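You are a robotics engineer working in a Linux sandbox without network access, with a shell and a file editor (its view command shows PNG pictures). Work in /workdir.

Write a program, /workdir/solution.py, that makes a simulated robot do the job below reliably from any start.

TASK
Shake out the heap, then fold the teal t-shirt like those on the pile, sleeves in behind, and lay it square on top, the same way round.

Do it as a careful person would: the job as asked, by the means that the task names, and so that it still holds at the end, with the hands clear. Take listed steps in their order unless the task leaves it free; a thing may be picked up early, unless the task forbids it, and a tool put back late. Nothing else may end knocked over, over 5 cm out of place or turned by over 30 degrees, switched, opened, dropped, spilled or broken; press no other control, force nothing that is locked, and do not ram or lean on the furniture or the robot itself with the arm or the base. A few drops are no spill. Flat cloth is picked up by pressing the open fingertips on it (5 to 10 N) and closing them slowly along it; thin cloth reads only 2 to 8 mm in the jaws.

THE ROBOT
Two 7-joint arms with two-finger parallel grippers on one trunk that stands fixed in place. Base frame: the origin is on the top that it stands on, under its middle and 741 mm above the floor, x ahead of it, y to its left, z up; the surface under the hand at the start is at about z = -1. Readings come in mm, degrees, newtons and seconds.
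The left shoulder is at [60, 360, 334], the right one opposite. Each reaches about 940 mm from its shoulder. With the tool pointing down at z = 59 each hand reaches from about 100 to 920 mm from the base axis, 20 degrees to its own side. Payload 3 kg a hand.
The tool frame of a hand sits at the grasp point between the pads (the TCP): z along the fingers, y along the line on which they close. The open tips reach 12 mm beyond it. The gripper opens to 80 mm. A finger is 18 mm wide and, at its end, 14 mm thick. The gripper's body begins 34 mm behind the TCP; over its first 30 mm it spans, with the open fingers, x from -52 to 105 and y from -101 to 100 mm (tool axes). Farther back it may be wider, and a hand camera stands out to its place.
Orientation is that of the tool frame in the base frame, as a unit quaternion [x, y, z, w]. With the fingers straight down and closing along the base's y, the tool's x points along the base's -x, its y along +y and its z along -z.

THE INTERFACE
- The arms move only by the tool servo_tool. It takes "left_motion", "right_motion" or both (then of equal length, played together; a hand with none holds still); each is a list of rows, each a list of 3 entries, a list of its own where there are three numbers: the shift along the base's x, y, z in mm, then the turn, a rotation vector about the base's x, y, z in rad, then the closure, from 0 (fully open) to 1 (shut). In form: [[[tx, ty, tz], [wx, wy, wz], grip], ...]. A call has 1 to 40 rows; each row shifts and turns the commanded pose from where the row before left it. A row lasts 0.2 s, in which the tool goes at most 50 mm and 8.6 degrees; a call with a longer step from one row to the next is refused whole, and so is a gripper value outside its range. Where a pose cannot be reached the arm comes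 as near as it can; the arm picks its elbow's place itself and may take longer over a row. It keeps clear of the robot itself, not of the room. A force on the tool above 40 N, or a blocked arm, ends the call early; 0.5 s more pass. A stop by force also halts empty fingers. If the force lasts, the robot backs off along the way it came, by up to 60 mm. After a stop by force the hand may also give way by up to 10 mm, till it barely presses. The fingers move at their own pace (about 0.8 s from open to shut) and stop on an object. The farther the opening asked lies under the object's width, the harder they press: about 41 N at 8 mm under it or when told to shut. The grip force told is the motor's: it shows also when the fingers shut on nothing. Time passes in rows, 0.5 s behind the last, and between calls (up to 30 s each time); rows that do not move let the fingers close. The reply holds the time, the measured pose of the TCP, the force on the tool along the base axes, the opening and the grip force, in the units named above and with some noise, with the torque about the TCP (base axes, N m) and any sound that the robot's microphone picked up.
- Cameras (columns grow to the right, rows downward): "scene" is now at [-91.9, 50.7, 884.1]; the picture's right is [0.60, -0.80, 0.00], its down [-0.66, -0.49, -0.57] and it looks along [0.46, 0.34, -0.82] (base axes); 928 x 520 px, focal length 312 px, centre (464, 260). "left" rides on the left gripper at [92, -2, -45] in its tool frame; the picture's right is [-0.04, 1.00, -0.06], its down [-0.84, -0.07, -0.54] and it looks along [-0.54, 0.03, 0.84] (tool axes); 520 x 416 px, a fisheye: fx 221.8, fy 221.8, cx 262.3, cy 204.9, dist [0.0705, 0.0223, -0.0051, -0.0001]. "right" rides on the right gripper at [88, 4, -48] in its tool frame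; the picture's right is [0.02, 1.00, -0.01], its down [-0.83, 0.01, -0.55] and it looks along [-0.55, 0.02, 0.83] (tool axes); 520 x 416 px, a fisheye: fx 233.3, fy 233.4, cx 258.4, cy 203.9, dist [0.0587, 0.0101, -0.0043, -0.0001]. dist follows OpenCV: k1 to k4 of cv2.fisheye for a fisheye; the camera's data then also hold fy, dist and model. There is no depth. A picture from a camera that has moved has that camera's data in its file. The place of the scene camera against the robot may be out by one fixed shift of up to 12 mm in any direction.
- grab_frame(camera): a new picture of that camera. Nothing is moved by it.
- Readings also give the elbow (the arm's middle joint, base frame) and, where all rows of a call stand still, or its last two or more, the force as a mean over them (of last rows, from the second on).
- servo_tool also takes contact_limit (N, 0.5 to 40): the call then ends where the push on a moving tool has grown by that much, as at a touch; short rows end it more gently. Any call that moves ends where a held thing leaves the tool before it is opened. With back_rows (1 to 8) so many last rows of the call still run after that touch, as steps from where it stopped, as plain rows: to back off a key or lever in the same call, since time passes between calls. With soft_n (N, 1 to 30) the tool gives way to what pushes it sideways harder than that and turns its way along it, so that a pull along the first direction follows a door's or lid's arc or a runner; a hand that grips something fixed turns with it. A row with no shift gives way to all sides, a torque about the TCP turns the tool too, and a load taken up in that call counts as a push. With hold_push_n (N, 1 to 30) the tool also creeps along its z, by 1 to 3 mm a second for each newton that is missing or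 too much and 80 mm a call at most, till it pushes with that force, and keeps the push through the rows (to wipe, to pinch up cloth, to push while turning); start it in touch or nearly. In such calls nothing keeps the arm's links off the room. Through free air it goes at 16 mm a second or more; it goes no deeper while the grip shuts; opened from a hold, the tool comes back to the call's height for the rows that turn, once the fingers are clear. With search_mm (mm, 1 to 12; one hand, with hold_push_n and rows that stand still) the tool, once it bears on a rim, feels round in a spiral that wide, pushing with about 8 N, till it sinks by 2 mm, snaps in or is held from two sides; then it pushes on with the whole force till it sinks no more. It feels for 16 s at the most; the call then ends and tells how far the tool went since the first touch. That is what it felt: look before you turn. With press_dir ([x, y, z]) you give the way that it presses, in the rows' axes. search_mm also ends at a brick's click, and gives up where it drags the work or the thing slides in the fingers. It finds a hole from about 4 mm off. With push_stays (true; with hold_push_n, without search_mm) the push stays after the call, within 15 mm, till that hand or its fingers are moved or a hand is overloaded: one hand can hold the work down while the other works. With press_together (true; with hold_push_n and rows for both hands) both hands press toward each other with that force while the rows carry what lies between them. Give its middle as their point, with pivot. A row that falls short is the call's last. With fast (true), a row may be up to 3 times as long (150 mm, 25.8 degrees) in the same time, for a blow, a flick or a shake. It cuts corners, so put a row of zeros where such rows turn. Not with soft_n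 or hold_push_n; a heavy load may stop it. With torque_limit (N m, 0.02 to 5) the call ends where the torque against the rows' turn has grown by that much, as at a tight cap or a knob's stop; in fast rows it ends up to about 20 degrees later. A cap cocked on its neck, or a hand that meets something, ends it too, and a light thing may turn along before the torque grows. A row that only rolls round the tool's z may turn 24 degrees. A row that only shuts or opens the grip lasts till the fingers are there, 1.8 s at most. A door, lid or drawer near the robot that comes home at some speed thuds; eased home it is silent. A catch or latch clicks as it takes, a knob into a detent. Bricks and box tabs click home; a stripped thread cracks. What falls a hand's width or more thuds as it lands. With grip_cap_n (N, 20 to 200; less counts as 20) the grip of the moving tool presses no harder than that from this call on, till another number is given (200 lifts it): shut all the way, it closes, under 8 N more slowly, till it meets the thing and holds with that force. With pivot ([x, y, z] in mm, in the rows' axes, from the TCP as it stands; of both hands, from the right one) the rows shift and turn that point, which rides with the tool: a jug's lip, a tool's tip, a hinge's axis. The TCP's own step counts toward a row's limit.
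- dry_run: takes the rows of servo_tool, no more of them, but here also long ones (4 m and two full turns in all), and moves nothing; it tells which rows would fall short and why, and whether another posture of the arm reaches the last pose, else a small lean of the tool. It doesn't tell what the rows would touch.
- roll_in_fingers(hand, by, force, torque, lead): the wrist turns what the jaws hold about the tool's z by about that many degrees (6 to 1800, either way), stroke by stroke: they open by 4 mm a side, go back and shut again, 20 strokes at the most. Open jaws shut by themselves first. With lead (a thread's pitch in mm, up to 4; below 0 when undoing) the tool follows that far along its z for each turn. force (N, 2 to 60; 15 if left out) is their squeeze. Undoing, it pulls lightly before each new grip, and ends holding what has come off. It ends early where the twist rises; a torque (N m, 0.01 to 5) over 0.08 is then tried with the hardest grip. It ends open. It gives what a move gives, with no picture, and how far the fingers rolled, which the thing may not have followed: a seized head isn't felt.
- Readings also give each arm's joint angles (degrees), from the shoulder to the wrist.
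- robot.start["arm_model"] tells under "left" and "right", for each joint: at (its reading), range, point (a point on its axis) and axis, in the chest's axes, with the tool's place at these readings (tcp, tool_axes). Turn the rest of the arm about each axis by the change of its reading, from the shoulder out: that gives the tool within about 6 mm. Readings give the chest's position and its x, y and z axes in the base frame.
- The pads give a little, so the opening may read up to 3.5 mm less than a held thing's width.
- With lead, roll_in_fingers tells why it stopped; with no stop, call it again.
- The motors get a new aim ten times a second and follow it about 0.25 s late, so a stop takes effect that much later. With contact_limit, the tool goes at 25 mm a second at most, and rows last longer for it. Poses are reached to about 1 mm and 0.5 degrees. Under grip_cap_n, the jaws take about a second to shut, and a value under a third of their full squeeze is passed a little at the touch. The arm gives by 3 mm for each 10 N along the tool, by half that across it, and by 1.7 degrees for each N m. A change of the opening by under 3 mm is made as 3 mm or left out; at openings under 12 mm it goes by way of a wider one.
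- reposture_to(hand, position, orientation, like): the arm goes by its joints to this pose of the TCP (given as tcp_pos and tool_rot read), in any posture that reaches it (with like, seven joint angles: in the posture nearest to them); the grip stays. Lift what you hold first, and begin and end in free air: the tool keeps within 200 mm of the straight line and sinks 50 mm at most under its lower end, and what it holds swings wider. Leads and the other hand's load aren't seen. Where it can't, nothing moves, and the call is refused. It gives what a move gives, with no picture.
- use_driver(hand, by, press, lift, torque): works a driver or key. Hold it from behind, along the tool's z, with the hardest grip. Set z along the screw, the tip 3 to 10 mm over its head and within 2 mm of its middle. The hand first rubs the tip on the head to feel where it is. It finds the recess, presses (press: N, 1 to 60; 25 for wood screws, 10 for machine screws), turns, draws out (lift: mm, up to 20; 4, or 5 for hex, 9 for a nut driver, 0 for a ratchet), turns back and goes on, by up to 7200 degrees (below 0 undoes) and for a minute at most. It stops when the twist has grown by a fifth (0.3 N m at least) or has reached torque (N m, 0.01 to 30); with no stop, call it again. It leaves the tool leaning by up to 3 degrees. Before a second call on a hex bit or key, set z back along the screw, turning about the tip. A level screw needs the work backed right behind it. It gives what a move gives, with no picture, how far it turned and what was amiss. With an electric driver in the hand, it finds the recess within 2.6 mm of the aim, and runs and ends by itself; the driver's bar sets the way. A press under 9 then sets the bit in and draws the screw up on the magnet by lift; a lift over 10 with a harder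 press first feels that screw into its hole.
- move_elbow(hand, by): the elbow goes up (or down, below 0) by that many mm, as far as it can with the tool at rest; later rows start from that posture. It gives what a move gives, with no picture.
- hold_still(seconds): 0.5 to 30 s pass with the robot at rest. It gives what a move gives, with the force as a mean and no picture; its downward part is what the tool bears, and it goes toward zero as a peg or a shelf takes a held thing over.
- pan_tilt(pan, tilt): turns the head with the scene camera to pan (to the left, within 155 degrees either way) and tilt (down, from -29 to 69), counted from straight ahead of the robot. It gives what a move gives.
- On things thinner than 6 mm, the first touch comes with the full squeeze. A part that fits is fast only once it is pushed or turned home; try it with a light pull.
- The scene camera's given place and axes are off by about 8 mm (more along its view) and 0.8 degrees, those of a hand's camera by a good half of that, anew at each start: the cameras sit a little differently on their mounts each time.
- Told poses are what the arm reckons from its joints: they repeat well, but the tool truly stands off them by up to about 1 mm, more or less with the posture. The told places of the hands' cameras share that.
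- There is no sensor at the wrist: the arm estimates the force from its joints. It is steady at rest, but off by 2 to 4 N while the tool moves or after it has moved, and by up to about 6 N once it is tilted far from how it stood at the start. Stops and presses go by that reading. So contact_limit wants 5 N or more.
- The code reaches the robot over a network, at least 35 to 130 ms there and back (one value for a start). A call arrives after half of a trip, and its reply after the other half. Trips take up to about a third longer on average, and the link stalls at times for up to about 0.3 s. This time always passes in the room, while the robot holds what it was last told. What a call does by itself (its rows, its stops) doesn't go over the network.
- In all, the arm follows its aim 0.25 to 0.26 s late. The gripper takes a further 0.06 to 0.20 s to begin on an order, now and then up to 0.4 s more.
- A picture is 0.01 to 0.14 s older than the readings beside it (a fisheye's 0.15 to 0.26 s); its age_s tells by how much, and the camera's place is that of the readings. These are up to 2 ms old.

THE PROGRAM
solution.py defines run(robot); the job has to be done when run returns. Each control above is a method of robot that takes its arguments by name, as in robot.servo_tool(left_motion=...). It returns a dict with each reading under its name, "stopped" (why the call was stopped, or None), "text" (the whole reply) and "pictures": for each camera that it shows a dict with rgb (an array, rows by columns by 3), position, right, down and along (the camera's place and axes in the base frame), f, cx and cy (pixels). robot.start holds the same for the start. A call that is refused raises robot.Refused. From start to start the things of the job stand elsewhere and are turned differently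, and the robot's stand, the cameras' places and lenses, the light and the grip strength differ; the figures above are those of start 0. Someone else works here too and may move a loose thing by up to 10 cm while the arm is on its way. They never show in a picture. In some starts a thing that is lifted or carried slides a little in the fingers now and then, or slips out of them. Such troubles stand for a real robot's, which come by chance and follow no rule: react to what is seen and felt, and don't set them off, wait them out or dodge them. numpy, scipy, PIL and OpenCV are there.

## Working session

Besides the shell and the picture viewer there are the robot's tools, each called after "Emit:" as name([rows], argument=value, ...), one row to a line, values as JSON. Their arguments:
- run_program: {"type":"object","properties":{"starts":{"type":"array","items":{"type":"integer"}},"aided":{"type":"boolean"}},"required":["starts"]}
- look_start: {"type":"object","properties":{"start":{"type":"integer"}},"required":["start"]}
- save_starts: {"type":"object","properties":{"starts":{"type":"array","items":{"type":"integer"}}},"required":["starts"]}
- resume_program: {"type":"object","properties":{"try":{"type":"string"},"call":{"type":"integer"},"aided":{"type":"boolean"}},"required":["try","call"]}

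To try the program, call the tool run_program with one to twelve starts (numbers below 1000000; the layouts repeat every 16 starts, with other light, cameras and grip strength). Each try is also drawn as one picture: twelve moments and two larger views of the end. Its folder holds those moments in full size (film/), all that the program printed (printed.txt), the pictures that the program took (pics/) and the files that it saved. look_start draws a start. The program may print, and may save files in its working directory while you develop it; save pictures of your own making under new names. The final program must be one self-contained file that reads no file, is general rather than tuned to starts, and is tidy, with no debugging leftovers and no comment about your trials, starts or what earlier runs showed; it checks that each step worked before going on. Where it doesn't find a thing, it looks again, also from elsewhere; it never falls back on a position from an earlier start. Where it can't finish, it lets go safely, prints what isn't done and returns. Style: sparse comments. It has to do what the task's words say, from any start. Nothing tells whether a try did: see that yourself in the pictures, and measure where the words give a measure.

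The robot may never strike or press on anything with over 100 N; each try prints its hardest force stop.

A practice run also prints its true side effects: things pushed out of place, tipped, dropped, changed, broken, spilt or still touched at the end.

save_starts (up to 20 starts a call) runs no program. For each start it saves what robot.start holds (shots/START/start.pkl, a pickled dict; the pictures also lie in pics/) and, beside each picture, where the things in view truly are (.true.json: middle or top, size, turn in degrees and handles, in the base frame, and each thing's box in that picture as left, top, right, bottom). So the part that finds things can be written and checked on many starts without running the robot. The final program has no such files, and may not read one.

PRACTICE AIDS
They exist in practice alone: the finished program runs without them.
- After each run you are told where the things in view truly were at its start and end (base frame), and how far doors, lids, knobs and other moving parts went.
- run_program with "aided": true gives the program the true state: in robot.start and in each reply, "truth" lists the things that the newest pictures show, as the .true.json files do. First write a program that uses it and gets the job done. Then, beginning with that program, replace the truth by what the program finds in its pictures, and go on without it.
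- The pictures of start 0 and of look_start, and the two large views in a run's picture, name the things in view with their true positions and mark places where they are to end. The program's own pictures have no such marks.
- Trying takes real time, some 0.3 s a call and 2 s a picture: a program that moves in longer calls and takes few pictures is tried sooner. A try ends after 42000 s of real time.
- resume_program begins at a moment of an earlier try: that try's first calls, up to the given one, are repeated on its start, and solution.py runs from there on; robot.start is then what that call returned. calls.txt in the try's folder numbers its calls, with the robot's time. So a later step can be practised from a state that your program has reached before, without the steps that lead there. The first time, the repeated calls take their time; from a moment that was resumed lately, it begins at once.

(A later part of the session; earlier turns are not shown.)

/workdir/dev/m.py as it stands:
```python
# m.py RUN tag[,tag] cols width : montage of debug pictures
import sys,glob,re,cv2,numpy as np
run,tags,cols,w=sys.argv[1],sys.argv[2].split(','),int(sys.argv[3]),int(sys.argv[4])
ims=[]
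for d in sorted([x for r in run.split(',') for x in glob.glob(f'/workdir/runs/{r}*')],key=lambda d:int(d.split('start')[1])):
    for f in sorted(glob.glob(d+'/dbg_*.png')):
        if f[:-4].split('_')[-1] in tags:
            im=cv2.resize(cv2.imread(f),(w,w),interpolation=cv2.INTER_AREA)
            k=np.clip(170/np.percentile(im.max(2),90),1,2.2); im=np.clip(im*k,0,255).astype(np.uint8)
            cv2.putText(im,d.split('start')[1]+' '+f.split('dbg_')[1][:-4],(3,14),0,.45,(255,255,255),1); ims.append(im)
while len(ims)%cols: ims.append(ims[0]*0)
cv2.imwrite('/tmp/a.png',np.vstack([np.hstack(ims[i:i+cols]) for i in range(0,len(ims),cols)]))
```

Emit:
run_program(starts=[0,1,2,3,4,5], aided=true)

```text
start 0: the program ran to its end; ended at 49 s after 26 calls; force stops 0; side effects: none; picture: runs/056_start0/film.png
truly, at the start (base frame, mm): teal t-shirt middle [365.0, 460.0, 31.0], its own corners (two of the hem, then the upper outer ends) [[289.0, 437.0, 0.0], [357.0, 462.0, 0.0], [436.0, 376.0, 0.0], [294.0, 522.0, 0.0]], the middle of its top edge [451.0, 458.0, 4.0], 21% lying open; centre cap middle [239.0, 645.0, 18.0], turned 101.0 degrees; clock movement middle [296.0, 733.0, 31.0], turned -79.0 degrees; hour hand middle [192.0, 622.0, 16.0], turned -169.0 degrees; hour marker middle [158.0, 558.0, 15.0], turned 101.0 degrees; dial nut middle [227.0, 704.0, 16.0], turned 101.0 degrees; quarter marker middle [150.0, 598.0, 15.0], turned 101.0 degrees; clock parts board middle [214.0, 671.0, 8.0], turned -79.0 degrees; yellow towel middle [488.0, -278.0, 23.0], its own corners [[384.0, -259.0, 21.0], [464.0, -347.0, 0.0], [582.0, -244.0, 0.0], [415.0, -225.0, 0.0]], 19% lying open; hour marker middle [143.0, 637.0, 15.0], turned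 101.0 degrees; hour marker middle [117.0, 550.0, 15.0], turned 101.0 degrees
truly, at the end (base frame, mm): teal t-shirt middle [365.0, 460.0, 31.0], its own corners (two of the hem, then the upper outer ends) [[289.0, 437.0, 0.0], [357.0, 462.0, 0.0], [436.0, 376.0, 0.0], [294.0, 522.0, 0.0]], the middle of its top edge [451.0, 458.0, 4.0], 21% lying open; centre cap middle [239.0, 645.0, 18.0], turned 101.0 degrees; hour hand middle [192.0, 622.0, 16.0], turned -169.0 degrees; hour marker middle [158.0, 558.0, 15.0], turned 101.0 degrees; quarter marker middle [150.0, 598.0, 15.0], turned 101.0 degrees; dial nut middle [227.0, 704.0, 16.0], turned 101.0 degrees; hour marker middle [143.0, 637.0, 15.0], turned 101.0 degrees; hour marker middle [117.0, 550.0, 15.0], turned 101.0 degrees; clock movement middle [296.0, 733.0, 31.0], turned -79.0 degrees; clock parts board middle [214.0, 671.0, 8.0], turned -79.0 degrees; quarter marker middle [109.0, 590.0, 15.0], turned 101.0 degrees; hour marker middle [135.0, 676.0, 15.0], turned 101.0 degrees; hour marker middle [101.0, 629.0, 15.0], turned 101.0 degrees; rubber washer middle [216.0, 763.0, 15.0], turned 101.0 degrees; minute hand middle [171.0, 733.0, 16.0], turned -169.0 degrees; hour marker middle [94.0, 668.0, 15.0], turned 101.0 degrees
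Not done: an arm fell short of its pose

start 1: the program ran to its end; ended at 241 s after 100 calls; force stops 0; side effects: none; picture: runs/056_start1/film.png
truly, at the start (base frame, mm): teal t-shirt middle [388.0, 414.0, 27.0], its own corners (two of the hem, then the upper outer ends) [[314.0, 386.0, -4.0], [380.0, 416.0, -4.0], [465.0, 336.0, -4.0], [312.0, 471.0, -4.0]], the middle of its top edge [474.0, 419.0, 0.0], 21% lying open; centre cap middle [272.0, 620.0, 14.0], turned 96.0 degrees; clock movement middle [336.0, 703.0, 26.0], turned -84.0 degrees; hour hand middle [224.0, 600.0, 12.0], turned -174.0 degrees; dial nut middle [265.0, 680.0, 12.0], turned 96.0 degrees; hour marker middle [184.0, 540.0, 10.0], turned 96.0 degrees; quarter marker middle [180.0, 580.0, 10.0], turned 96.0 degrees
truly, at the end (base frame, mm): teal t-shirt middle [-48.0, 590.0, 45.0], its own corners (two of the hem, then the upper outer ends) [[16.0, 668.0, 44.0], [38.0, 559.0, 51.0], [-55.0, 632.0, 31.0], [-22.0, 561.0, 44.0]], the middle of its top edge [64.0, 598.0, 38.0], 26% lying open; folded teal t-shirt middle [-33.0, 568.0, 22.0]; hour marker middle [134.0, 615.0, 10.0], turned 96.0 degrees; hour marker middle [129.0, 655.0, 10.0], turned 96.0 degrees; quarter marker middle [138.0, 575.0, 10.0], turned 96.0 degrees; quarter marker middle [125.0, 694.0, 10.0], turned 96.0 degrees; hour marker middle [143.0, 535.0, 10.0], turned 96.0 degrees; hour marker middle [121.0, 734.0, 10.0], turned 96.0 degrees; yellow towel middle [448.0, -322.0, 15.0], its own corners [[345.0, -303.0, 4.0], [419.0, -387.0, -4.0], [544.0, -293.0, -4.0], [379.0, -261.0, -4.0]], 19% lying open; hour marker middle [176.0, 619.0, 10.0], turned 96.0 degrees; hour marker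 middle [171.0, 659.0, 10.0], turned 96.0 degrees; quarter marker middle [180.0, 580.0, 10.0], turned 96.0 degrees; quarter marker middle [167.0, 699.0, 10.0], turned 96.0 degrees; hour marker middle [184.0, 540.0, 10.0], turned 96.0 degrees; hour marker middle [162.0, 739.0, 10.0], turned 96.0 degrees; hour hand middle [224.0, 600.0, 12.0], turned -174.0 degrees

start 2: the program ran to its end; ended at 175 s after 74 calls; force stops 0; side effects: none; picture: runs/056_start2/film.png
truly, at the start (base frame, mm): teal t-shirt middle [291.0, 349.0, 30.0], its own corners (two of the hem, then the upper outer ends) [[216.0, 376.0, 0.0], [286.0, 356.0, 0.0], [298.0, 239.0, -1.0], [271.0, 442.0, -1.0]], the middle of its top edge [359.0, 296.0, 3.0], 21% lying open; centre cap middle [288.0, 632.0, 17.0], turned 90.0 degrees; clock movement middle [361.0, 707.0, 30.0], turned -90.0 degrees; hour hand middle [238.0, 618.0, 15.0], turned 180.0 degrees; dial nut middle [288.0, 692.0, 16.0], turned 90.0 degrees; hour marker middle [191.0, 562.0, 14.0], turned 90.0 degrees; quarter marker middle [192.0, 602.0, 14.0], turned 90.0 degrees; clock parts board middle [268.0, 662.0, 7.0], turned -90.0 degrees; hour marker middle [192.0, 642.0, 14.0], turned 90.0 degrees; rubber washer middle [288.0, 752.0, 14.0], turned 90.0 degrees; hour marker middle [149.0, 563.0, 14.0], turned 90.0 degrees; hour marker middle [192.0, 682.0, 14.0], turned 90.0 degrees; quarter marker middle [150.0, 603.0, 14.0], turned 90.0 degrees
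truly, at the end (base frame, mm): teal t-shirt middle [298.0, 40.0, 4.0], its own corners (two of the hem, then the upper outer ends) [[480.0, 196.0, 7.0], [504.0, -113.0, 0.0], [227.0, -194.0, 8.0], [188.0, 217.0, 10.0]], the middle of its top edge [296.0, 37.0, 4.0], 67% lying open; yellow towel middle [354.0, -322.0, 22.0], its own corners [[256.0, -284.0, 20.0], [317.0, -385.0, -1.0], [453.0, -306.0, -1.0], [293.0, -256.0, -1.0]], 19% lying open; hour marker middle [191.0, 562.0, 14.0], turned 90.0 degrees; hour marker middle [149.0, 563.0, 14.0], turned 90.0 degrees; quarter marker middle [192.0, 602.0, 14.0], turned 90.0 degrees; quarter marker middle [150.0, 603.0, 14.0], turned 90.0 degrees; hour hand middle [238.0, 618.0, 15.0], turned 180.0 degrees; centre cap middle [288.0, 632.0, 17.0], turned 90.0 degrees; hour marker middle [192.0, 642.0, 14.0], turned 90.0 degrees; hour marker middle [150.0, 643.0, 14.0], turned 90.0 degrees
Not done: the hem did not come free

start 3: the program ran to its end; ended at 46 s after 26 calls; force stops 0; side effects: none; picture: runs/056_start3/film.png
truly, at the start (base frame, mm): teal t-shirt middle [516.0, 381.0, 27.0], its own corners (two of the hem, then the upper outer ends) [[438.0, 365.0, -3.0], [509.0, 383.0, -3.0], [579.0, 290.0, -4.0], [451.0, 449.0, -4.0]], the middle of its top edge [602.0, 370.0, 0.0], 21% lying open; hour marker middle [348.0, 582.0, 11.0], turned 92.0 degrees; quarter marker middle [347.0, 622.0, 11.0], turned 92.0 degrees; hour marker middle [306.0, 581.0, 11.0], turned 92.0 degrees; hour hand middle [392.0, 639.0, 12.0], turned -178.0 degrees; centre cap middle [442.0, 655.0, 14.0], turned 92.0 degrees; quarter marker middle [305.0, 621.0, 11.0], turned 92.0 degrees; hour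 marker middle [346.0, 662.0, 11.0], turned 92.0 degrees; hour marker middle [304.0, 661.0, 11.0], turned 92.0 degrees; clock parts board middle [421.0, 684.0, 4.0], turned -88.0 degrees; hour marker middle [345.0, 702.0, 11.0], turned 92.0 degrees; dial nut middle [440.0, 715.0, 13.0], turned 92.0 degrees; hour marker middle [303.0, 701.0, 11.0], turned 92.0 degrees; quarter marker middle [343.0, 742.0, 11.0], turned 92.0 degrees; clock movement middle [513.0, 732.0, 27.0], turned -88.0 degrees; quarter marker middle [301.0, 741.0, 11.0], turned 92.0 degrees
truly, at the end (base frame, mm): teal t-shirt middle [516.0, 381.0, 27.0], its own corners (two of the hem, then the upper outer ends) [[438.0, 365.0, -3.0], [509.0, 383.0, -3.0], [579.0, 290.0, -4.0], [451.0, 449.0, -4.0]], the middle of its top edge [602.0, 370.0, 0.0], 21% lying open; hour marker middle [348.0, 582.0, 11.0], turned 92.0 degrees; hour marker middle [306.0, 581.0, 11.0], turned 92.0 degrees; quarter marker middle [347.0, 622.0, 11.0], turned 92.0 degrees; quarter marker middle [305.0, 621.0, 11.0], turned 92.0 degrees; hour hand middle [392.0, 639.0, 12.0], turned -178.0 degrees; hour marker middle [346.0, 662.0, 11.0], turned 92.0 degrees; centre cap middle [442.0, 655.0, 14.0], turned 92.0 degrees; hour marker middle [304.0, 661.0, 11.0], turned 92.0 degrees; clock parts board middle [421.0, 684.0, 4.0], turned -88.0 degrees; hour marker middle [345.0, 702.0, 11.0], turned 92.0 degrees; hour marker middle [303.0, 701.0, 11.0], turned 92.0 degrees; dial nut middle [440.0, 715.0, 13.0], turned 92.0 degrees; folded teal t-shirt middle [128.0, 649.0, 25.0]; quarter marker middle [343.0, 742.0, 11.0], turned 92.0 degrees; quarter marker middle [301.0, 741.0, 11.0], turned 92.0 degrees
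Not done: an arm fell short of its pose

start 4: the program ran to its end; ended at 230 s after 96 calls; force stops 0; side effects: none; picture: runs/056_start4/film.png
truly, at the start (base frame, mm): teal t-shirt middle [388.0, 273.0, 24.0], its own corners (two of the hem, then the upper outer ends) [[312.0, 253.0, -6.0], [381.0, 276.0, -6.0], [456.0, 186.0, -6.0], [320.0, 338.0, -6.0]], the middle of its top edge [475.0, 268.0, -2.0], 21% lying open; centre cap middle [461.0, 518.0, 12.0], turned 82.0 degrees; hour hand middle [409.0, 511.0, 10.0], turned 172.0 degrees; quarter marker middle [361.0, 502.0, 8.0], turned 82.0 degrees; hour marker middle [367.0, 541.0, 8.0], turned 82.0 degrees; hour marker middle [356.0, 462.0, 8.0], turned 82.0 degrees; dial nut middle [469.0, 577.0, 10.0], turned 82.0 degrees; hour marker middle [373.0, 581.0, 8.0], turned 82.0 degrees; quarter marker middle [320.0, 508.0, 8.0], turned 82.0 degrees; clock parts board middle [445.0, 550.0, 1.0], turned -98.0 degrees; hour marker middle [326.0, 547.0, 8.0], turned 82.0 degrees; hour marker middle [314.0, 468.0, 8.0], turned 82.0 degrees; quarter marker middle [379.0, 620.0, 8.0], turned 82.0 degrees; hour marker middle [331.0, 587.0, 8.0], turned 82.0 degrees; minute hand middle [425.0, 622.0, 10.0], turned 172.0 degrees; clock movement middle [544.0, 581.0, 24.0], turned -98.0 degrees
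truly, at the end (base frame, mm): teal t-shirt middle [145.0, 567.0, 46.0], its own corners (two of the hem, then the upper outer ends) [[220.0, 598.0, 56.0], [210.0, 566.0, 50.0], [157.0, 603.0, 34.0], [149.0, 584.0, 29.0]], the middle of its top edge [250.0, 533.0, 37.0], 21% lying open; folded teal t-shirt middle [159.0, 564.0, 21.0]; folded teal t-shirt middle [165.0, 569.0, 2.0]; hour marker middle [331.0, 587.0, 8.0], turned 82.0 degrees; quarter marker middle [337.0, 626.0, 8.0], turned 82.0 degrees; hour marker middle [326.0, 547.0, 8.0], turned 82.0 degrees; hour marker middle [343.0, 666.0, 8.0], turned 82.0 degrees; quarter marker middle [320.0, 508.0, 8.0], turned 82.0 degrees; hour marker middle [373.0, 581.0, 8.0], turned 82.0 degrees; quarter marker middle [379.0, 620.0, 8.0], turned 82.0 degrees; hour marker middle [314.0, 468.0, 8.0], turned 82.0 degrees; hour marker middle [367.0, 541.0, 8.0], turned 82.0 degrees; hour marker middle [384.0, 660.0, 8.0], turned 82.0 degrees; quarter marker middle [361.0, 502.0, 8.0], turned 82.0 degrees; hour marker middle [356.0, 462.0, 8.0], turned 82.0 degrees; yellow towel middle [392.0, -436.0, 17.0], its own corners [[301.0, -385.0, 14.0], [347.0, -494.0, -7.0], [492.0, -435.0, -7.0], [341.0, -362.0, -7.0]], 19% lying open

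start 5: the program ran to its end; ended at 134 s after 59 calls; force stops 0; side effects: none; picture: runs/056_start5/film.png
truly, at the start (base frame, mm): teal t-shirt middle [483.0, 270.0, 25.0], its own corners (two of the hem, then the upper outer ends) [[409.0, 297.0, -5.0], [478.0, 276.0, -5.0], [489.0, 160.0, -5.0], [463.0, 362.0, -5.0]], the middle of its top edge [551.0, 216.0, -1.0], 20% lying open; hour marker middle [347.0, 450.0, 9.0], turned 83.0 degrees; hour marker middle [305.0, 455.0, 9.0], turned 83.0 degrees; quarter marker middle [351.0, 490.0, 9.0], turned 83.0 degrees; quarter marker middle [310.0, 495.0, 9.0], turned 83.0 degrees; hour marker middle [356.0, 529.0, 9.0], turned 83.0 degrees; hour hand middle [399.0, 499.0, 11.0], turned 173.0 degrees; hour marker middle [315.0, 534.0, 9.0], turned 83.0 degrees; centre cap middle [450.0, 508.0, 12.0], turned 83.0 degrees; hour marker middle [361.0, 569.0, 9.0], turned 83.0 degrees; hour marker middle [319.0, 574.0, 9.0], turned 83.0 degrees; clock parts board middle [434.0, 540.0, 2.0], turned -97.0 degrees; quarter marker middle [366.0, 609.0, 9.0], turned 83.0 degrees; dial nut middle [458.0, 567.0, 11.0], turned 83.0 degrees; quarter marker middle [324.0, 614.0, 9.0], turned 83.0 degrees; folded teal t-shirt middle [145.0, 555.0, 23.0]
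truly, at the end (base frame, mm): teal t-shirt middle [366.0, 38.0, 0.0], its own corners (two of the hem, then the upper outer ends) [[288.0, 195.0, 17.0], [274.0, -102.0, 22.0], [358.0, -120.0, -5.0], [365.0, 215.0, -5.0]], the middle of its top edge [249.0, 36.0, -5.0], 51% lying open; hour marker middle [347.0, 450.0, 9.0], turned 83.0 degrees; hour marker middle [305.0, 455.0, 9.0], turned 83.0 degrees; quarter marker middle [351.0, 490.0, 9.0], turned 83.0 degrees; quarter marker middle [310.0, 495.0, 9.0], turned 83.0 degrees; hour hand middle [399.0, 499.0, 11.0], turned 173.0 degrees; hour marker middle [356.0, 529.0, 9.0], turned 83.0 degrees; hour marker middle [315.0, 534.0, 9.0], turned 83.0 degrees; centre cap middle [450.0, 508.0, 12.0], turned 83.0 degrees; hour marker middle [361.0, 569.0, 9.0], turned 83.0 degrees; hour marker middle [319.0, 574.0, 9.0], turned 83.0 degrees; clock parts board middle [434.0, 540.0, 2.0], turned -97.0 degrees; dial nut middle [458.0, 567.0, 11.0], turned 83.0 degrees; quarter marker middle [366.0, 609.0, 9.0], turned 83.0 degrees; quarter marker middle [324.0, 614.0, 9.0], turned 83.0 degrees; minute hand middle [413.0, 612.0, 11.0], turned 173.0 degrees
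Not done: the shirt did not lie flat
```

```bash
cd /workdir; for s in 0 3; do echo == $s; tail -22 runs/056_start$s/log.txt | cut -c1-330; done; echo; cat runs/056_start1/log.txt | cut -c1-230
```

```text
== 0
  File "solution.py", line 836, in run
    job.attempt()
    ~~~~~~~~~~~^^
  File "solution.py", line 816, in attempt
    self.shake_out(outline)
    ~~~~~~~~~~~~~~^^^^^^^^^
  File "solution.py", line 633, in shake_out
    self.pinch({"right": (self.grip_pose("right", spots["right"], across - 45), tips["right"][1])}, above=150)
    ~~~~~~~~~~^^^^^^^^^^^^^^^^^^^^^^^^^^^^^^^^^^^^^^^^^^^^^^^^^^^^^^^^^^^^^^^^^^^^^^^^^^^^^^^^^^^^^^^^^^^^^^^^
  File "solution.py", line 534, in pinch
    self.travel(**{h: self.hover(h, pose, above) for h, (pose, _) in grips.items()})
    ~~~~~~~~~~~^^^^^^^^^^^^^^^^^^^^^^^^^^^^^^^^^^^^^^^^^^^^^^^^^^^^^^^^^^^^^^^^^^^^^
  File "solution.py", line 400, in travel
    self.arms.go({h: self.route(h, g) for h, g in goals.items()})
    ~~~~~~~~~~~~^^^^^^^^^^^^^^^^^^^^^^^^^^^^^^^^^^^^^^^^^^^^^^^^^
  File "solution.py", line 330, in go
    raise Setback("an arm fell short of its pose")
<run_path>.Setback: an arm fell short of its pose

  .let_go<run t=47/36 l[313, 540, 320] g59.9 f[1, -2, 0] q[-26, -44, -9, 159, -7, 65, 6] 
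  .let_go<run t=48/37 r[458, 340, 173] g59.9 f[1, 0, -1] q[58, 70, 8, 30, -8, 80, -24] 
  .rise<let_go t=49/38 r[457, 338, 199] g59.9 f[1, 0, 1] q[59, 68, 5, 30, -4, 82, -25] 
== 3
  File "solution.py", line 836, in run
    job.attempt()
    ~~~~~~~~~~~^^
  File "solution.py", line 816, in attempt
    self.shake_out(outline)
    ~~~~~~~~~~~~~~^^^^^^^^^
  File "solution.py", line 633, in shake_out
    self.pinch({"right": (self.grip_pose("right", spots["right"], across - 45), tips["right"][1])}, above=150)
    ~~~~~~~~~~^^^^^^^^^^^^^^^^^^^^^^^^^^^^^^^^^^^^^^^^^^^^^^^^^^^^^^^^^^^^^^^^^^^^^^^^^^^^^^^^^^^^^^^^^^^^^^^^
  File "solution.py", line 534, in pinch
    self.travel(**{h: self.hover(h, pose, above) for h, (pose, _) in grips.items()})
    ~~~~~~~~~~~^^^^^^^^^^^^^^^^^^^^^^^^^^^^^^^^^^^^^^^^^^^^^^^^^^^^^^^^^^^^^^^^^^^^^
  File "solution.py", line 400, in travel
    self.arms.go({h: self.route(h, g) for h, g in goals.items()})
    ~~~~~~~~~~~~^^^^^^^^^^^^^^^^^^^^^^^^^^^^^^^^^^^^^^^^^^^^^^^^^
  File "solution.py", line 330, in go
    raise Setback("an arm fell short of its pose")
<run_path>.Setback: an arm fell short of its pose

  .let_go<run t=44/34 l[363, 424, 315] g59.9 f[3, 3, 1] q[-11, -44, -1, 160, -1, 63, 0] 
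  .let_go<run t=45/35 r[586, 250, 168] g59.9 f[0, 0, 1] q[47, 71, 6, 30, -6, 80, -31] 
  .rise<let_go t=46/35 r[584, 248, 200] g59.9 f[-1, 0, 1] q[48, 69, 6, 28, -6, 84, -31] 

  .travel<park t=3/2 l[353, 422, 330] g80.0 f[2, 1, 0] q[-17, -47, 4, 160, 3, 67, -3] 
  .travel<look t=5/4 r[416, 50, 354] g80.0 f[1, 1, 2] q[33, 8, 11, 104, 14, 84, 41] 
   truth corners (276,432,-2)(469,317,3)(495,403,-4)(290,487,-2) top 106 own (314,386,-4)(380,416,-4)(465,336,-4)(312,471,-4) neck (474,419,0) open 0.21
  .feel_table<survey t=8/8 r[380, 0, 34] g43.9 f[1, 0, 1] q[37, 25, 9, 139, -13, 17, 10] 
  .feel_table<survey t=11/10 r[380, 0, 7] g43.9 f[0, 0, 3] q[39, 30, 7, 137, -15, 14, 11] STOP stopped in row 13 (right hand): the force on the tool changed by as much as was asked; the
  .feel_table<survey t=12/11 r[379, 0, 155] g43.9 f[0, 1, 0] q[32, 6, 16, 141, -3, 33, 2] 
survey -4.8 wall 6.7 553.8 work [500.0, 35.0]
  .travel<look t=16/14 l[61, 688, 313] g80.0 f[0, -1, 0] q[-57, -22, -30, 139, -8, 88, 9] 
straighten left [-57.3, -22.5, -30.2, 139.4, -7.9, 88.4, 9.4] [-86.9, -19.4, -2.8, 139.6, -0.7, 87.6, 0.8]
   truth corners (276,432,-2)(469,317,3)(495,403,-4)(290,487,-2) top 106 own (314,386,-4)(380,416,-4)(465,336,-4)(312,471,-4) neck (474,419,0) open 0.21
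   piletruth corners (-160,607,24)(-127,472,24)(75,498,30)(31,679,32) top 35
   piletruth corners (-153,620,8)(-126,484,6)(75,501,11)(40,683,12) top 15
  .travel<look t=20/19 l[-62, 609, 242] g80.0 f[0, -1, 1] q[-101, -23, -15, 154, -5, 77, 5] 
   truth corners (276,432,-2)(469,317,3)(495,403,-4)(290,487,-2) top 106 own (314,386,-4)(380,416,-4)(465,336,-4)(312,471,-4) neck (474,419,0) open 0.21
   piletruth corners (-160,607,24)(-127,472,24)(75,498,30)(31,679,32) top 35
   piletruth corners (-153,620,8)(-126,484,6)(75,501,11)(40,683,12) top 15
  .travel<look t=22/21 l[39, 658, 243] g80.0 f[-2, -2, 1] q[-91, -20, -8, 151, 6, 75, 15] 
   truth corners (276,432,-2)(469,317,3)(495,403,-4)(290,487,-2) top 106 own (314,386,-4)(380,416,-4)(465,336,-4)(312,471,-4) neck (474,419,0) open 0.21
   piletruth corners (-160,607,24)(-127,472,24)(75,498,30)(31,679,32) top 35
   piletruth corners (-153,620,8)(-126,484,6)(75,501,11)(40,683,12) top 15
pile [-34.7, 558.7] 14.1 216.6 189.9 31.0
  .travel<park t=26/26 l[353, 421, 325] g80.0 f[0, 1, 0] q[-37, -51, 23, 160, 19, 69, -17] 
straighten left [-36.7, -50.6, 22.7, 159.9, 18.7, 69.3, -16.9] [-11.6, -47.0, -0.3, 160.6, 0.0, 66.3, 0.1]
  .travel<look t=31/29 r[417, 50, 349] g80.0 f[0, 0, 0] q[30, 8, 14, 104, 13, 84, 41] 
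   truth corners (276,432,-2)(469,317,3)(495,403,-4)(290,487,-2) top 106 own (314,386,-4)(380,416,-4)(465,336,-4)(312,471,-4) neck (474,419,0) open 0.21
  .travel<park t=34/34 r[357, -318, 325] g80.0 f[1, 2, 0] q[14, -47, -6, 160, -4, 66, 4] 
  .travel<look t=36/38 l[467, 446, 256] g80.0 f[-2, 0, 0] q[-12, -8, 0, 137, 0, 67, 0] 
   truth corners (276,432,-2)(469,317,3)(495,403,-4)(290,487,-2) top 106 own (314,386,-4)(380,416,-4)(465,336,-4)(312,471,-4) neck (474,419,0) open 0.21
corners [296.9, 469.4] [457.3, 334.3]
  .travel<shake_out t=38/42 l[341, 489, 316] g80.0 f[0, -1, 0] q[-20, -44, -5, 160, -4, 63, 4] 
  .travel<pinch t=42/47 r[457, 334, 160] g43.9 f[1, 1, 1] q[55, 64, 12, 44, -11, 73, -31] 
  .pinch<shake_out t=53/116 r[456, 332, 11] g3.0 f[0, 1, 2] q[62, 83, -5, 30, 6, 67, -36] 
  .shake_out<attempt t=55/133 r[476, 318, 55] g3.0 f[-1, 2, 1] q[43, 72, 21, 50, 6, 59, -93] 
  .travel<pinch t=57/146 l[297, 470, 162] g43.9 f[-1, 1, 0] q[-16, -23, -8, 169, -9, 51, -11] 
  .pinch<shake_out t=63/201 l[298, 470, 14] g2.5 f[0, 1, 3] q[-16, 14, -9, 168, -12, 11, -7] 
  .rise<hang t=64/217 l[297, 470, 184] g2.5 f[-1, 1, -2] q[-16, -28, -8, 169, -10, 55, -11] r[477, 319, 225] g3.0 f[0, 1, 0] q[42, 58, 23, 51, 6, 71, -88] 
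  .hang<shake_out t=69/248 l[384, 169, 424] g2.5 f[-2, 2, -2] q[5, -36, 20, 137, 12, 78, 22] r[396, -110, 425] g2.8 f[1, 2, 0] q[25, -26, 10, 131, 4, 75, 30] 
straighten left [5.1, -35.9, 20.3, 136.9, 12.0, 77.6, 21.7] [29.5, -33.4, 0.8, 137.2, 0.5, 76.2, 32.6]
  .hang<shake_out t=74/282 l[380, 243, 424] g2.5 f[0, -2, -1] q[26, -40, -4, 142, -3, 78, 25] r[401, -185, 424] g3.0 f[0, 3, 1] q[22, -32, 4, 136, 2, 76, 22] STOP stopped in row 18 (left hand): the force on the tool changed by as 
  .hang<shake_out t=77/304 l[380, 237, 425] g2.5 f[0, -2, 0] q[25, -40, -3, 141, -2, 78, 26] r[400, -177, 426] g2.8 f[0, 2, 0] q[22, -32, 6, 136, 3, 76, 23] 
  .shake_out<attempt t=82/348 l[200, 230, 25] g2.3 f[0, -2, 0] q[37, 10, 5, 169, -2, 32, 47] r[219, -188, 25] g2.8 f[0, 3, 2] q[30, 10, 14, 169, -9, 23, 51] 
  .shake_out<attempt t=83/360 l[200, 231, 25] g46.5 f[0, 2, -1] q[37, 10, 5, 169, -2, 33, 47] r[220, -188, 25] g46.5 f[0, 1, 1] q[30, 10, 14, 169, -9, 23, 51] 
  .rise<shake_out t=84/366 l[200, 230, 125] g46.5 f[1, 2, -2] q[37, -14, 6, 169, 2, 60, 44] r[220, -188, 125] g46.5 f[0, 1, 0] q[34, -15, 15, 169, 5, 50, 41] 
  .travel<park t=88/368 l[353, 423, 325] g46.5 f[-1, -1, -1] q[12, -50, -22, 159, -18, 70, 16] 
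straighten left [11.9, -49.5, -21.5, 159.4, -17.9, 69.5, 15.9] [-11.4, -46.3, -0.3, 160.1, -0.8, 66.7, 0.4]
  .travel<look t=92/371 r[416, 50, 350] g80.0 f[0, 0, 0] q[32, 8, 12, 104, 13, 84, 41] 
   truth corners (163,194,-4)(219,-223,4)(488,-95,-1)(432,192,-4) top 36 own (430,192,7)(488,-95,-1)(231,-207,11)(216,200,3) neck (337,-2,2) open 0.61
  .travel<pinch t=96/375 l[413, 168, 81] g43.5 f[0, 1, 0] q[20, 9, 8, 155, -5, 16, -46] r[466, -81, 79] g43.9 f[0, 1, 2] q[18, 19, 15, 138, -12, 24, -58] 
  .pinch<fold_hem t=99/392 l[393, 166, 11] g3.2 f[1, 1, 0] q[26, 22, 2, 155, -10, 3, -41] r[445, -84, 11] g3.2 f[2, 1, 1] q[24, 28, 9, 139, -19, 14, -51] 
  .rise<hang t=100/406 l[392, 166, 180] g3.2 f[-1, -1, -1] q[19, -12, 12, 158, 5, 34, -52] r[444, -85, 180] g3.2 f[1, 1, -1] q[15, 2, 21, 142, -2, 36, -64] 
  .hang<fold_hem t=104/438 l[385, 156, 446] g3.2 f[0, -4, -1] q[5, -35, 21, 133, 12, 80, 23] r[396, -97, 446] g3.2 f[0, 5, 0] q[9, -27, 24, 126, 11, 78, 26] 
straighten left [5.4, -34.7, 20.6, 132.8, 12.0, 80.3, 23.2] [30.3, -31.9, 1.3, 132.8, 1.0, 79.0, 33.9]
straighten right [9.0, -26.9, 23.9, 126.4, 10.6, 78.5, 25.6] [36.6, -24.4, 1.4, 126.7, 0.3, 77.3, 35.0]
  .hang<fold_hem t=108/483 l[384, 161, 448] g3.0 f[0, -5, 0] q[30, -33, 1, 133, 1, 79, 33] r[395, -101, 448] g3.2 f[-1, 4, 0] q[36, -25, 1, 127, 0, 77, 35] STOP stopped in row 3 (right hand): the force on the tool changed by as mu
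  .hang<fold_hem t=110/515 l[385, 154, 444] g3.0 f[0, -2, 1] q[30, -32, 2, 133, 1, 79, 34] r[397, -95, 445] g3.2 f[-1, 2, 0] q[35, -24, 3, 126, 1, 78, 34] 
   truth corners (332,-177,158)(359,-165,149)(344,231,155)(340,230,150) top 456 own (372,166,443)(387,-103,438)(335,-159,156)(333,212,138) neck (419,18,53) open 0.14
pink 0.0
  .fold_hem<attempt t=116/593 l[579, 164, 20] g3.0 f[-2, -3, 2] q[8, 35, 6, 124, -82, 8, 95] r[591, -85, 20] g3.2 f[-1, 3, 2] q[24, 38, -2, 119, -58, 6, 77] 
   truth corners (219,-44,8)(614,-85,20)(598,166,11)(308,249,7) top 34 own (567,176,15)(584,-93,10)(356,-188,10)(303,238,8) neck (232,7,-1) open 0.84
  .fold_hem<attempt t=119/617 l[464, 160, 200] g3.0 f[1, -2, -1] q[-8, 2, 33, 135, 7, 56, 23] r[476, -93, 199] g3.2 f[1, 3, 0] q[6, 9, 25, 127, 4, 58, 26] 
   truth corners (351,-171,15)(504,-89,192)(427,226,-2)(345,246,4) top 211 own (451,171,202)(464,-101,195)(389,-186,9)(346,240,8) neck (277,14,1) open 0.51
   truth corners (351,-171,15)(504,-89,192)(427,226,-2)(345,246,4) top 211 own (451,172,202)(464,-101,195)(389,-186,9)(346,240,8) neck (277,14,1) open 0.51
collar -260 [-247.0, -225.9]
  .fold_hem<attempt t=123/662 l[332, 154, 23] g3.0 f[1, 0, 1] q[17, 18, 9, 160, -48, 4, -9] r[343, -99, 23] g3.2 f[2, 0, 1] q[22, 20, 12, 154, -36, 7, -18] 
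  .fold_hem<attempt t=129/687 l[331, 154, 23] g36.1 f[0, 0, 1] q[17, 18, 9, 160, -48, 4, -9] r[343, -99, 23] g36.1 f[1, 1, 1] q[22, 20, 13, 154, -36, 7, -18] 
  .fold_hem<attempt t=131/697 l[291, 152, 105] g36.1 f[1, 0, -1] q[3, -9, 43, 168, 16, 24, -51] r[303, -100, 105] g36.1 f[0, 0, -1] q[8, -2, 41, 164, 5, 17, -44] 
  .travel<park t=134/699 l[354, 422, 325] g36.1 f[-1, -2, 0] q[-31, -49, 18, 160, 14, 68, -13] 
  .travel<look t=137/702 r[416, 50, 350] g79.6 f[-1, 0, 0] q[5, 10, 41, 104, 9, 84, 44] 
straighten right [5.2, 10.5, 41.1, 104.2, 9.1, 83.5, 44.4] [22.7, 8.8, 22.3, 103.9, 12.2, 84.2, 42.1]
   truth corners (347,-174,12)(482,-134,2)(471,194,6)(344,247,3) top 35 own (293,171,27)(310,-115,28)(386,-190,9)(344,242,8) neck (275,14,-2) open 0.52
halved [489.3, 26.3] 180.8 long 216.6 body 330.1 [102.9, 244.5] [135.8, -227.7]
  .travel<park t=142/707 r[358, -319, 325] g79.6 f[0, 3, 1] q[7, -46, 0, 160, 1, 66, -1] 
  .travel<pinch t=144/709 l[374, 224, 80] g44.2 f[0, 0, 1] q[-27, 4, 47, 166, -13, 13, 18] 
  .pinch<fold_side t=148/727 l[369, 206, 11] g3.5 f[0, 1, 1] q[3, 22, 10, 156, -59, 4, 57] 
  .fold_side<attempt t=150/751 l[382, -17, 26] g3.2 f[-1, 0, 1] q[19, 31, 25, 134, -37, 22, 89] 
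  .fold_side<attempt t=151/758 l[382, -18, 26] g32.2 f[-2, 0, 0] q[19, 31, 25, 134, -37, 22, 89] 
  .fold_side<attempt t=153/770 l[382, -52, 120] g32.2 f[0, 0, -1] q[12, 21, 38, 132, -24, 33, 81] 
  .travel<park t=156/773 l[353, 422, 326] g32.2 f[0, -1, 0] q[-19, -47, 6, 160, 5, 67, -4] 
  .travel<pinch t=159/776 r[413, -192, 79] g43.7 f[0, 0, 1] q[15, 8, 9, 157, -7, 15, 15] 
  .pinch<fold_side t=162/794 r[407, -172, 12] g0.9 f[0, 0, 0] q[22, 22, 3, 153, -12, 5, 21] 
  .pinch<fold_side t=165/817 r[408, -172, 10] g2.3 f[0, -2, 5] q[23, 23, 2, 153, -12, 5, 22] 
  .fold_side<attempt t=168/838 r[413, 68, 29] g2.1 f[0, 1, 1] q[45, 33, 5, 124, -7, 24, 66] 
  .fold_side<attempt t=169/847 r[413, 68, 29] g32.2 f[-1, 0, 1] q[45, 33, 5, 124, -7, 24, 66] 
  .fold_side<attempt t=170/860 r[412, 103, 123] g32.2 f[0, 1, 0] q[46, 24, 7, 120, -5, 36, 67] 
  .travel<look t=172/863 r[417, 50, 349] g79.6 f[-1, 1, -2] q[33, 8, 11, 104, 14, 84, 41] 
   truth corners (259,-36,0)(485,-46,12)(487,123,6)(282,105,8) top 50 own (298,67,6)(317,-12,4)(387,75,36)(366,1,19) neck (275,14,0) open 0.25
packet [378.5, 29.0] 182.2 219.0 171.0
  .travel<park t=175/867 r[356, -318, 325] g79.6 f[2, 2, 2] q[16, -47, -8, 160, -6, 67, 6] 
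  .travel<look t=180/871 l[-60, 610, 244] g80.0 f[1, 1, 1] q[-79, -28, -37, 153, -13, 79, 13] 
straighten left [-78.6, -28.1, -36.9, 153.4, -12.9, 79.0, 13.2] [-119.2, -22.8, 3.6, 153.7, 1.2, 77.3, -1.4]
   truth corners (259,-36,0)(485,-46,12)(487,123,6)(282,105,8) top 50 own (298,67,6)(317,-12,4)(387,75,36)(366,1,19) neck (275,14,0) open 0.25
   piletruth corners (-160,607,24)(-127,472,24)(75,498,30)(31,679,32) top 35
   piletruth corners (-153,620,8)(-126,484,6)(75,501,11)(40,683,12) top 15
pile [-33.0, 559.0] 13.6 216.6 190.0 31.0
  .travel<stack t=190/878 l[390, 132, 132] g69.9 f[-1, 1, 1] q[3, -2, 34, 160, 18, 16, -144] 
  .travel<stack t=191/879 l[371, 83, 125] g69.9 f[0, 0, 1] q[6, 2, 36, 156, 15, 17, -150] 
  .stack<attempt t=197/942 l[372, 84, 19] g9.7 f[-1, -1, 4] q[19, 24, 17, 153, -9, -1, -134] 
  .stack<attempt t=200/983 l[374, 13, 274] g9.4 f[0, 0, 0] q[7, -15, 39, 142, 21, 46, -146] 
   truth corners (165,-585,221)(146,-632,148)(365,-683,149)(367,-573,258) top 307 own (196,-616,258)(211,-620,178)(280,-631,285)(257,-641,197) neck (172,-601,174) open 0.12
  .travel<stack t=206/1071 l[-48, 648, 286] g9.2 f[1, 0, -1] q[-95, -43, -16, 163, -13, 60, -87] 
  .stack<attempt t=209/1126 l[-9, 477, 197] g9.2 f[-1, -1, 0] q[-93, -16, -19, 164, -9, 92, -90] 
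   truth corners (-95,-57,174)(-105,-121,188)(102,-137,96)(123,-114,80) top 214 own (66,-80,174)(62,-121,111)(-12,-73,199)(16,-99,127) neck (101,-130,112) open 0.11
   piletruth corners (-112,76,24)(-111,-62,24)(90,-84,30)(90,101,32) top 35
   piletruth corners (-102,87,8)(-107,-51,6)(91,-81,11)(100,103,12) top 15
  .stack<attempt t=213/1215 l[-35, 590, 70] g9.0 f[-1, -2, 2] q[-89, 11, -19, 154, 0, 58, -96] 
  .stack<attempt t=214/1234 l[-35, 590, 70] g48.1 f[-2, -2, 1] q[-89, 11, -19, 154, 0, 57, -96] 
  .stack<attempt t=216/1247 l[-51, 657, 136] g48.1 f[-1, -1, -1] q[-91, 0, -18, 150, -4, 60, -93] 
  .travel<look t=220/1256 l[-57, 612, 242] g80.0 f[-1, -1, 0] q[-106, -23, -9, 154, -3, 77, 3] 
   truth corners (-96,46,45)(-102,-95,47)(124,-92,30)(85,49,44) top 93 own (74,27,47)(65,-61,52)(-8,65,57)(13,-40,44) neck (106,-67,52) open 0.24
   piletruth corners (-112,76,25)(-113,-64,17)(91,-82,28)(90,101,32) top 35
   piletruth corners (-102,87,8)(-109,-51,5)(91,-81,11)(100,103,12) top 15
print -117.3 -14.1 pull 69.1
  .travel<tidy t=224/1264 l[-55, 585, 124] g43.9 f[-1, -2, 0] q[-91, -16, -27, 169, -14, 46, -91] 
  .tidy<attempt t=232/1377 l[-55, 586, 55] g8.7 f[-1, -1, 2] q[-87, 2, -29, 171, -7, 24, -96] 
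  .tidy<attempt t=234/1399 l[-71, 651, 60] g8.5 f[-1, -1, 1] q[-85, 8, -26, 160, 2, 29, -101] 
  .tidy<attempt t=235/1410 l[-71, 651, 60] g39.6 f[-1, 0, 0] q[-85, 8, -26, 160, 2, 29, -101] 
  .tidy<attempt t=236/1421 l[-81, 691, 116] g39.6 f[-1, -1, 0] q[-84, 1, -28, 153, -3, 42, -96] 
  .travel<look t=240/1427 l[-57, 611, 243] g79.6 f[0, -1, -1] q[-98, -24, -17, 154, -5, 77, 6] 
   truth corners (-106,126,50)(-101,-51,50)(106,-57,48)(89,115,47) top 67 own (73,94,44)(69,-16,51)(-4,76,31)(11,0,44) neck (103,15,38) open 0.26
   piletruth corners (-112,74,20)(-111,-63,21)(90,-83,30)(90,101,31) top 35
   piletruth corners (-102,87,6)(-107,-51,5)(91,-81,11)(100,103,12) top 14
```

```bash
cd /workdir && python3 dev/m.py 056 shirt,halved,packet,laid,pulled 6 300
```

```text
(no output)
```

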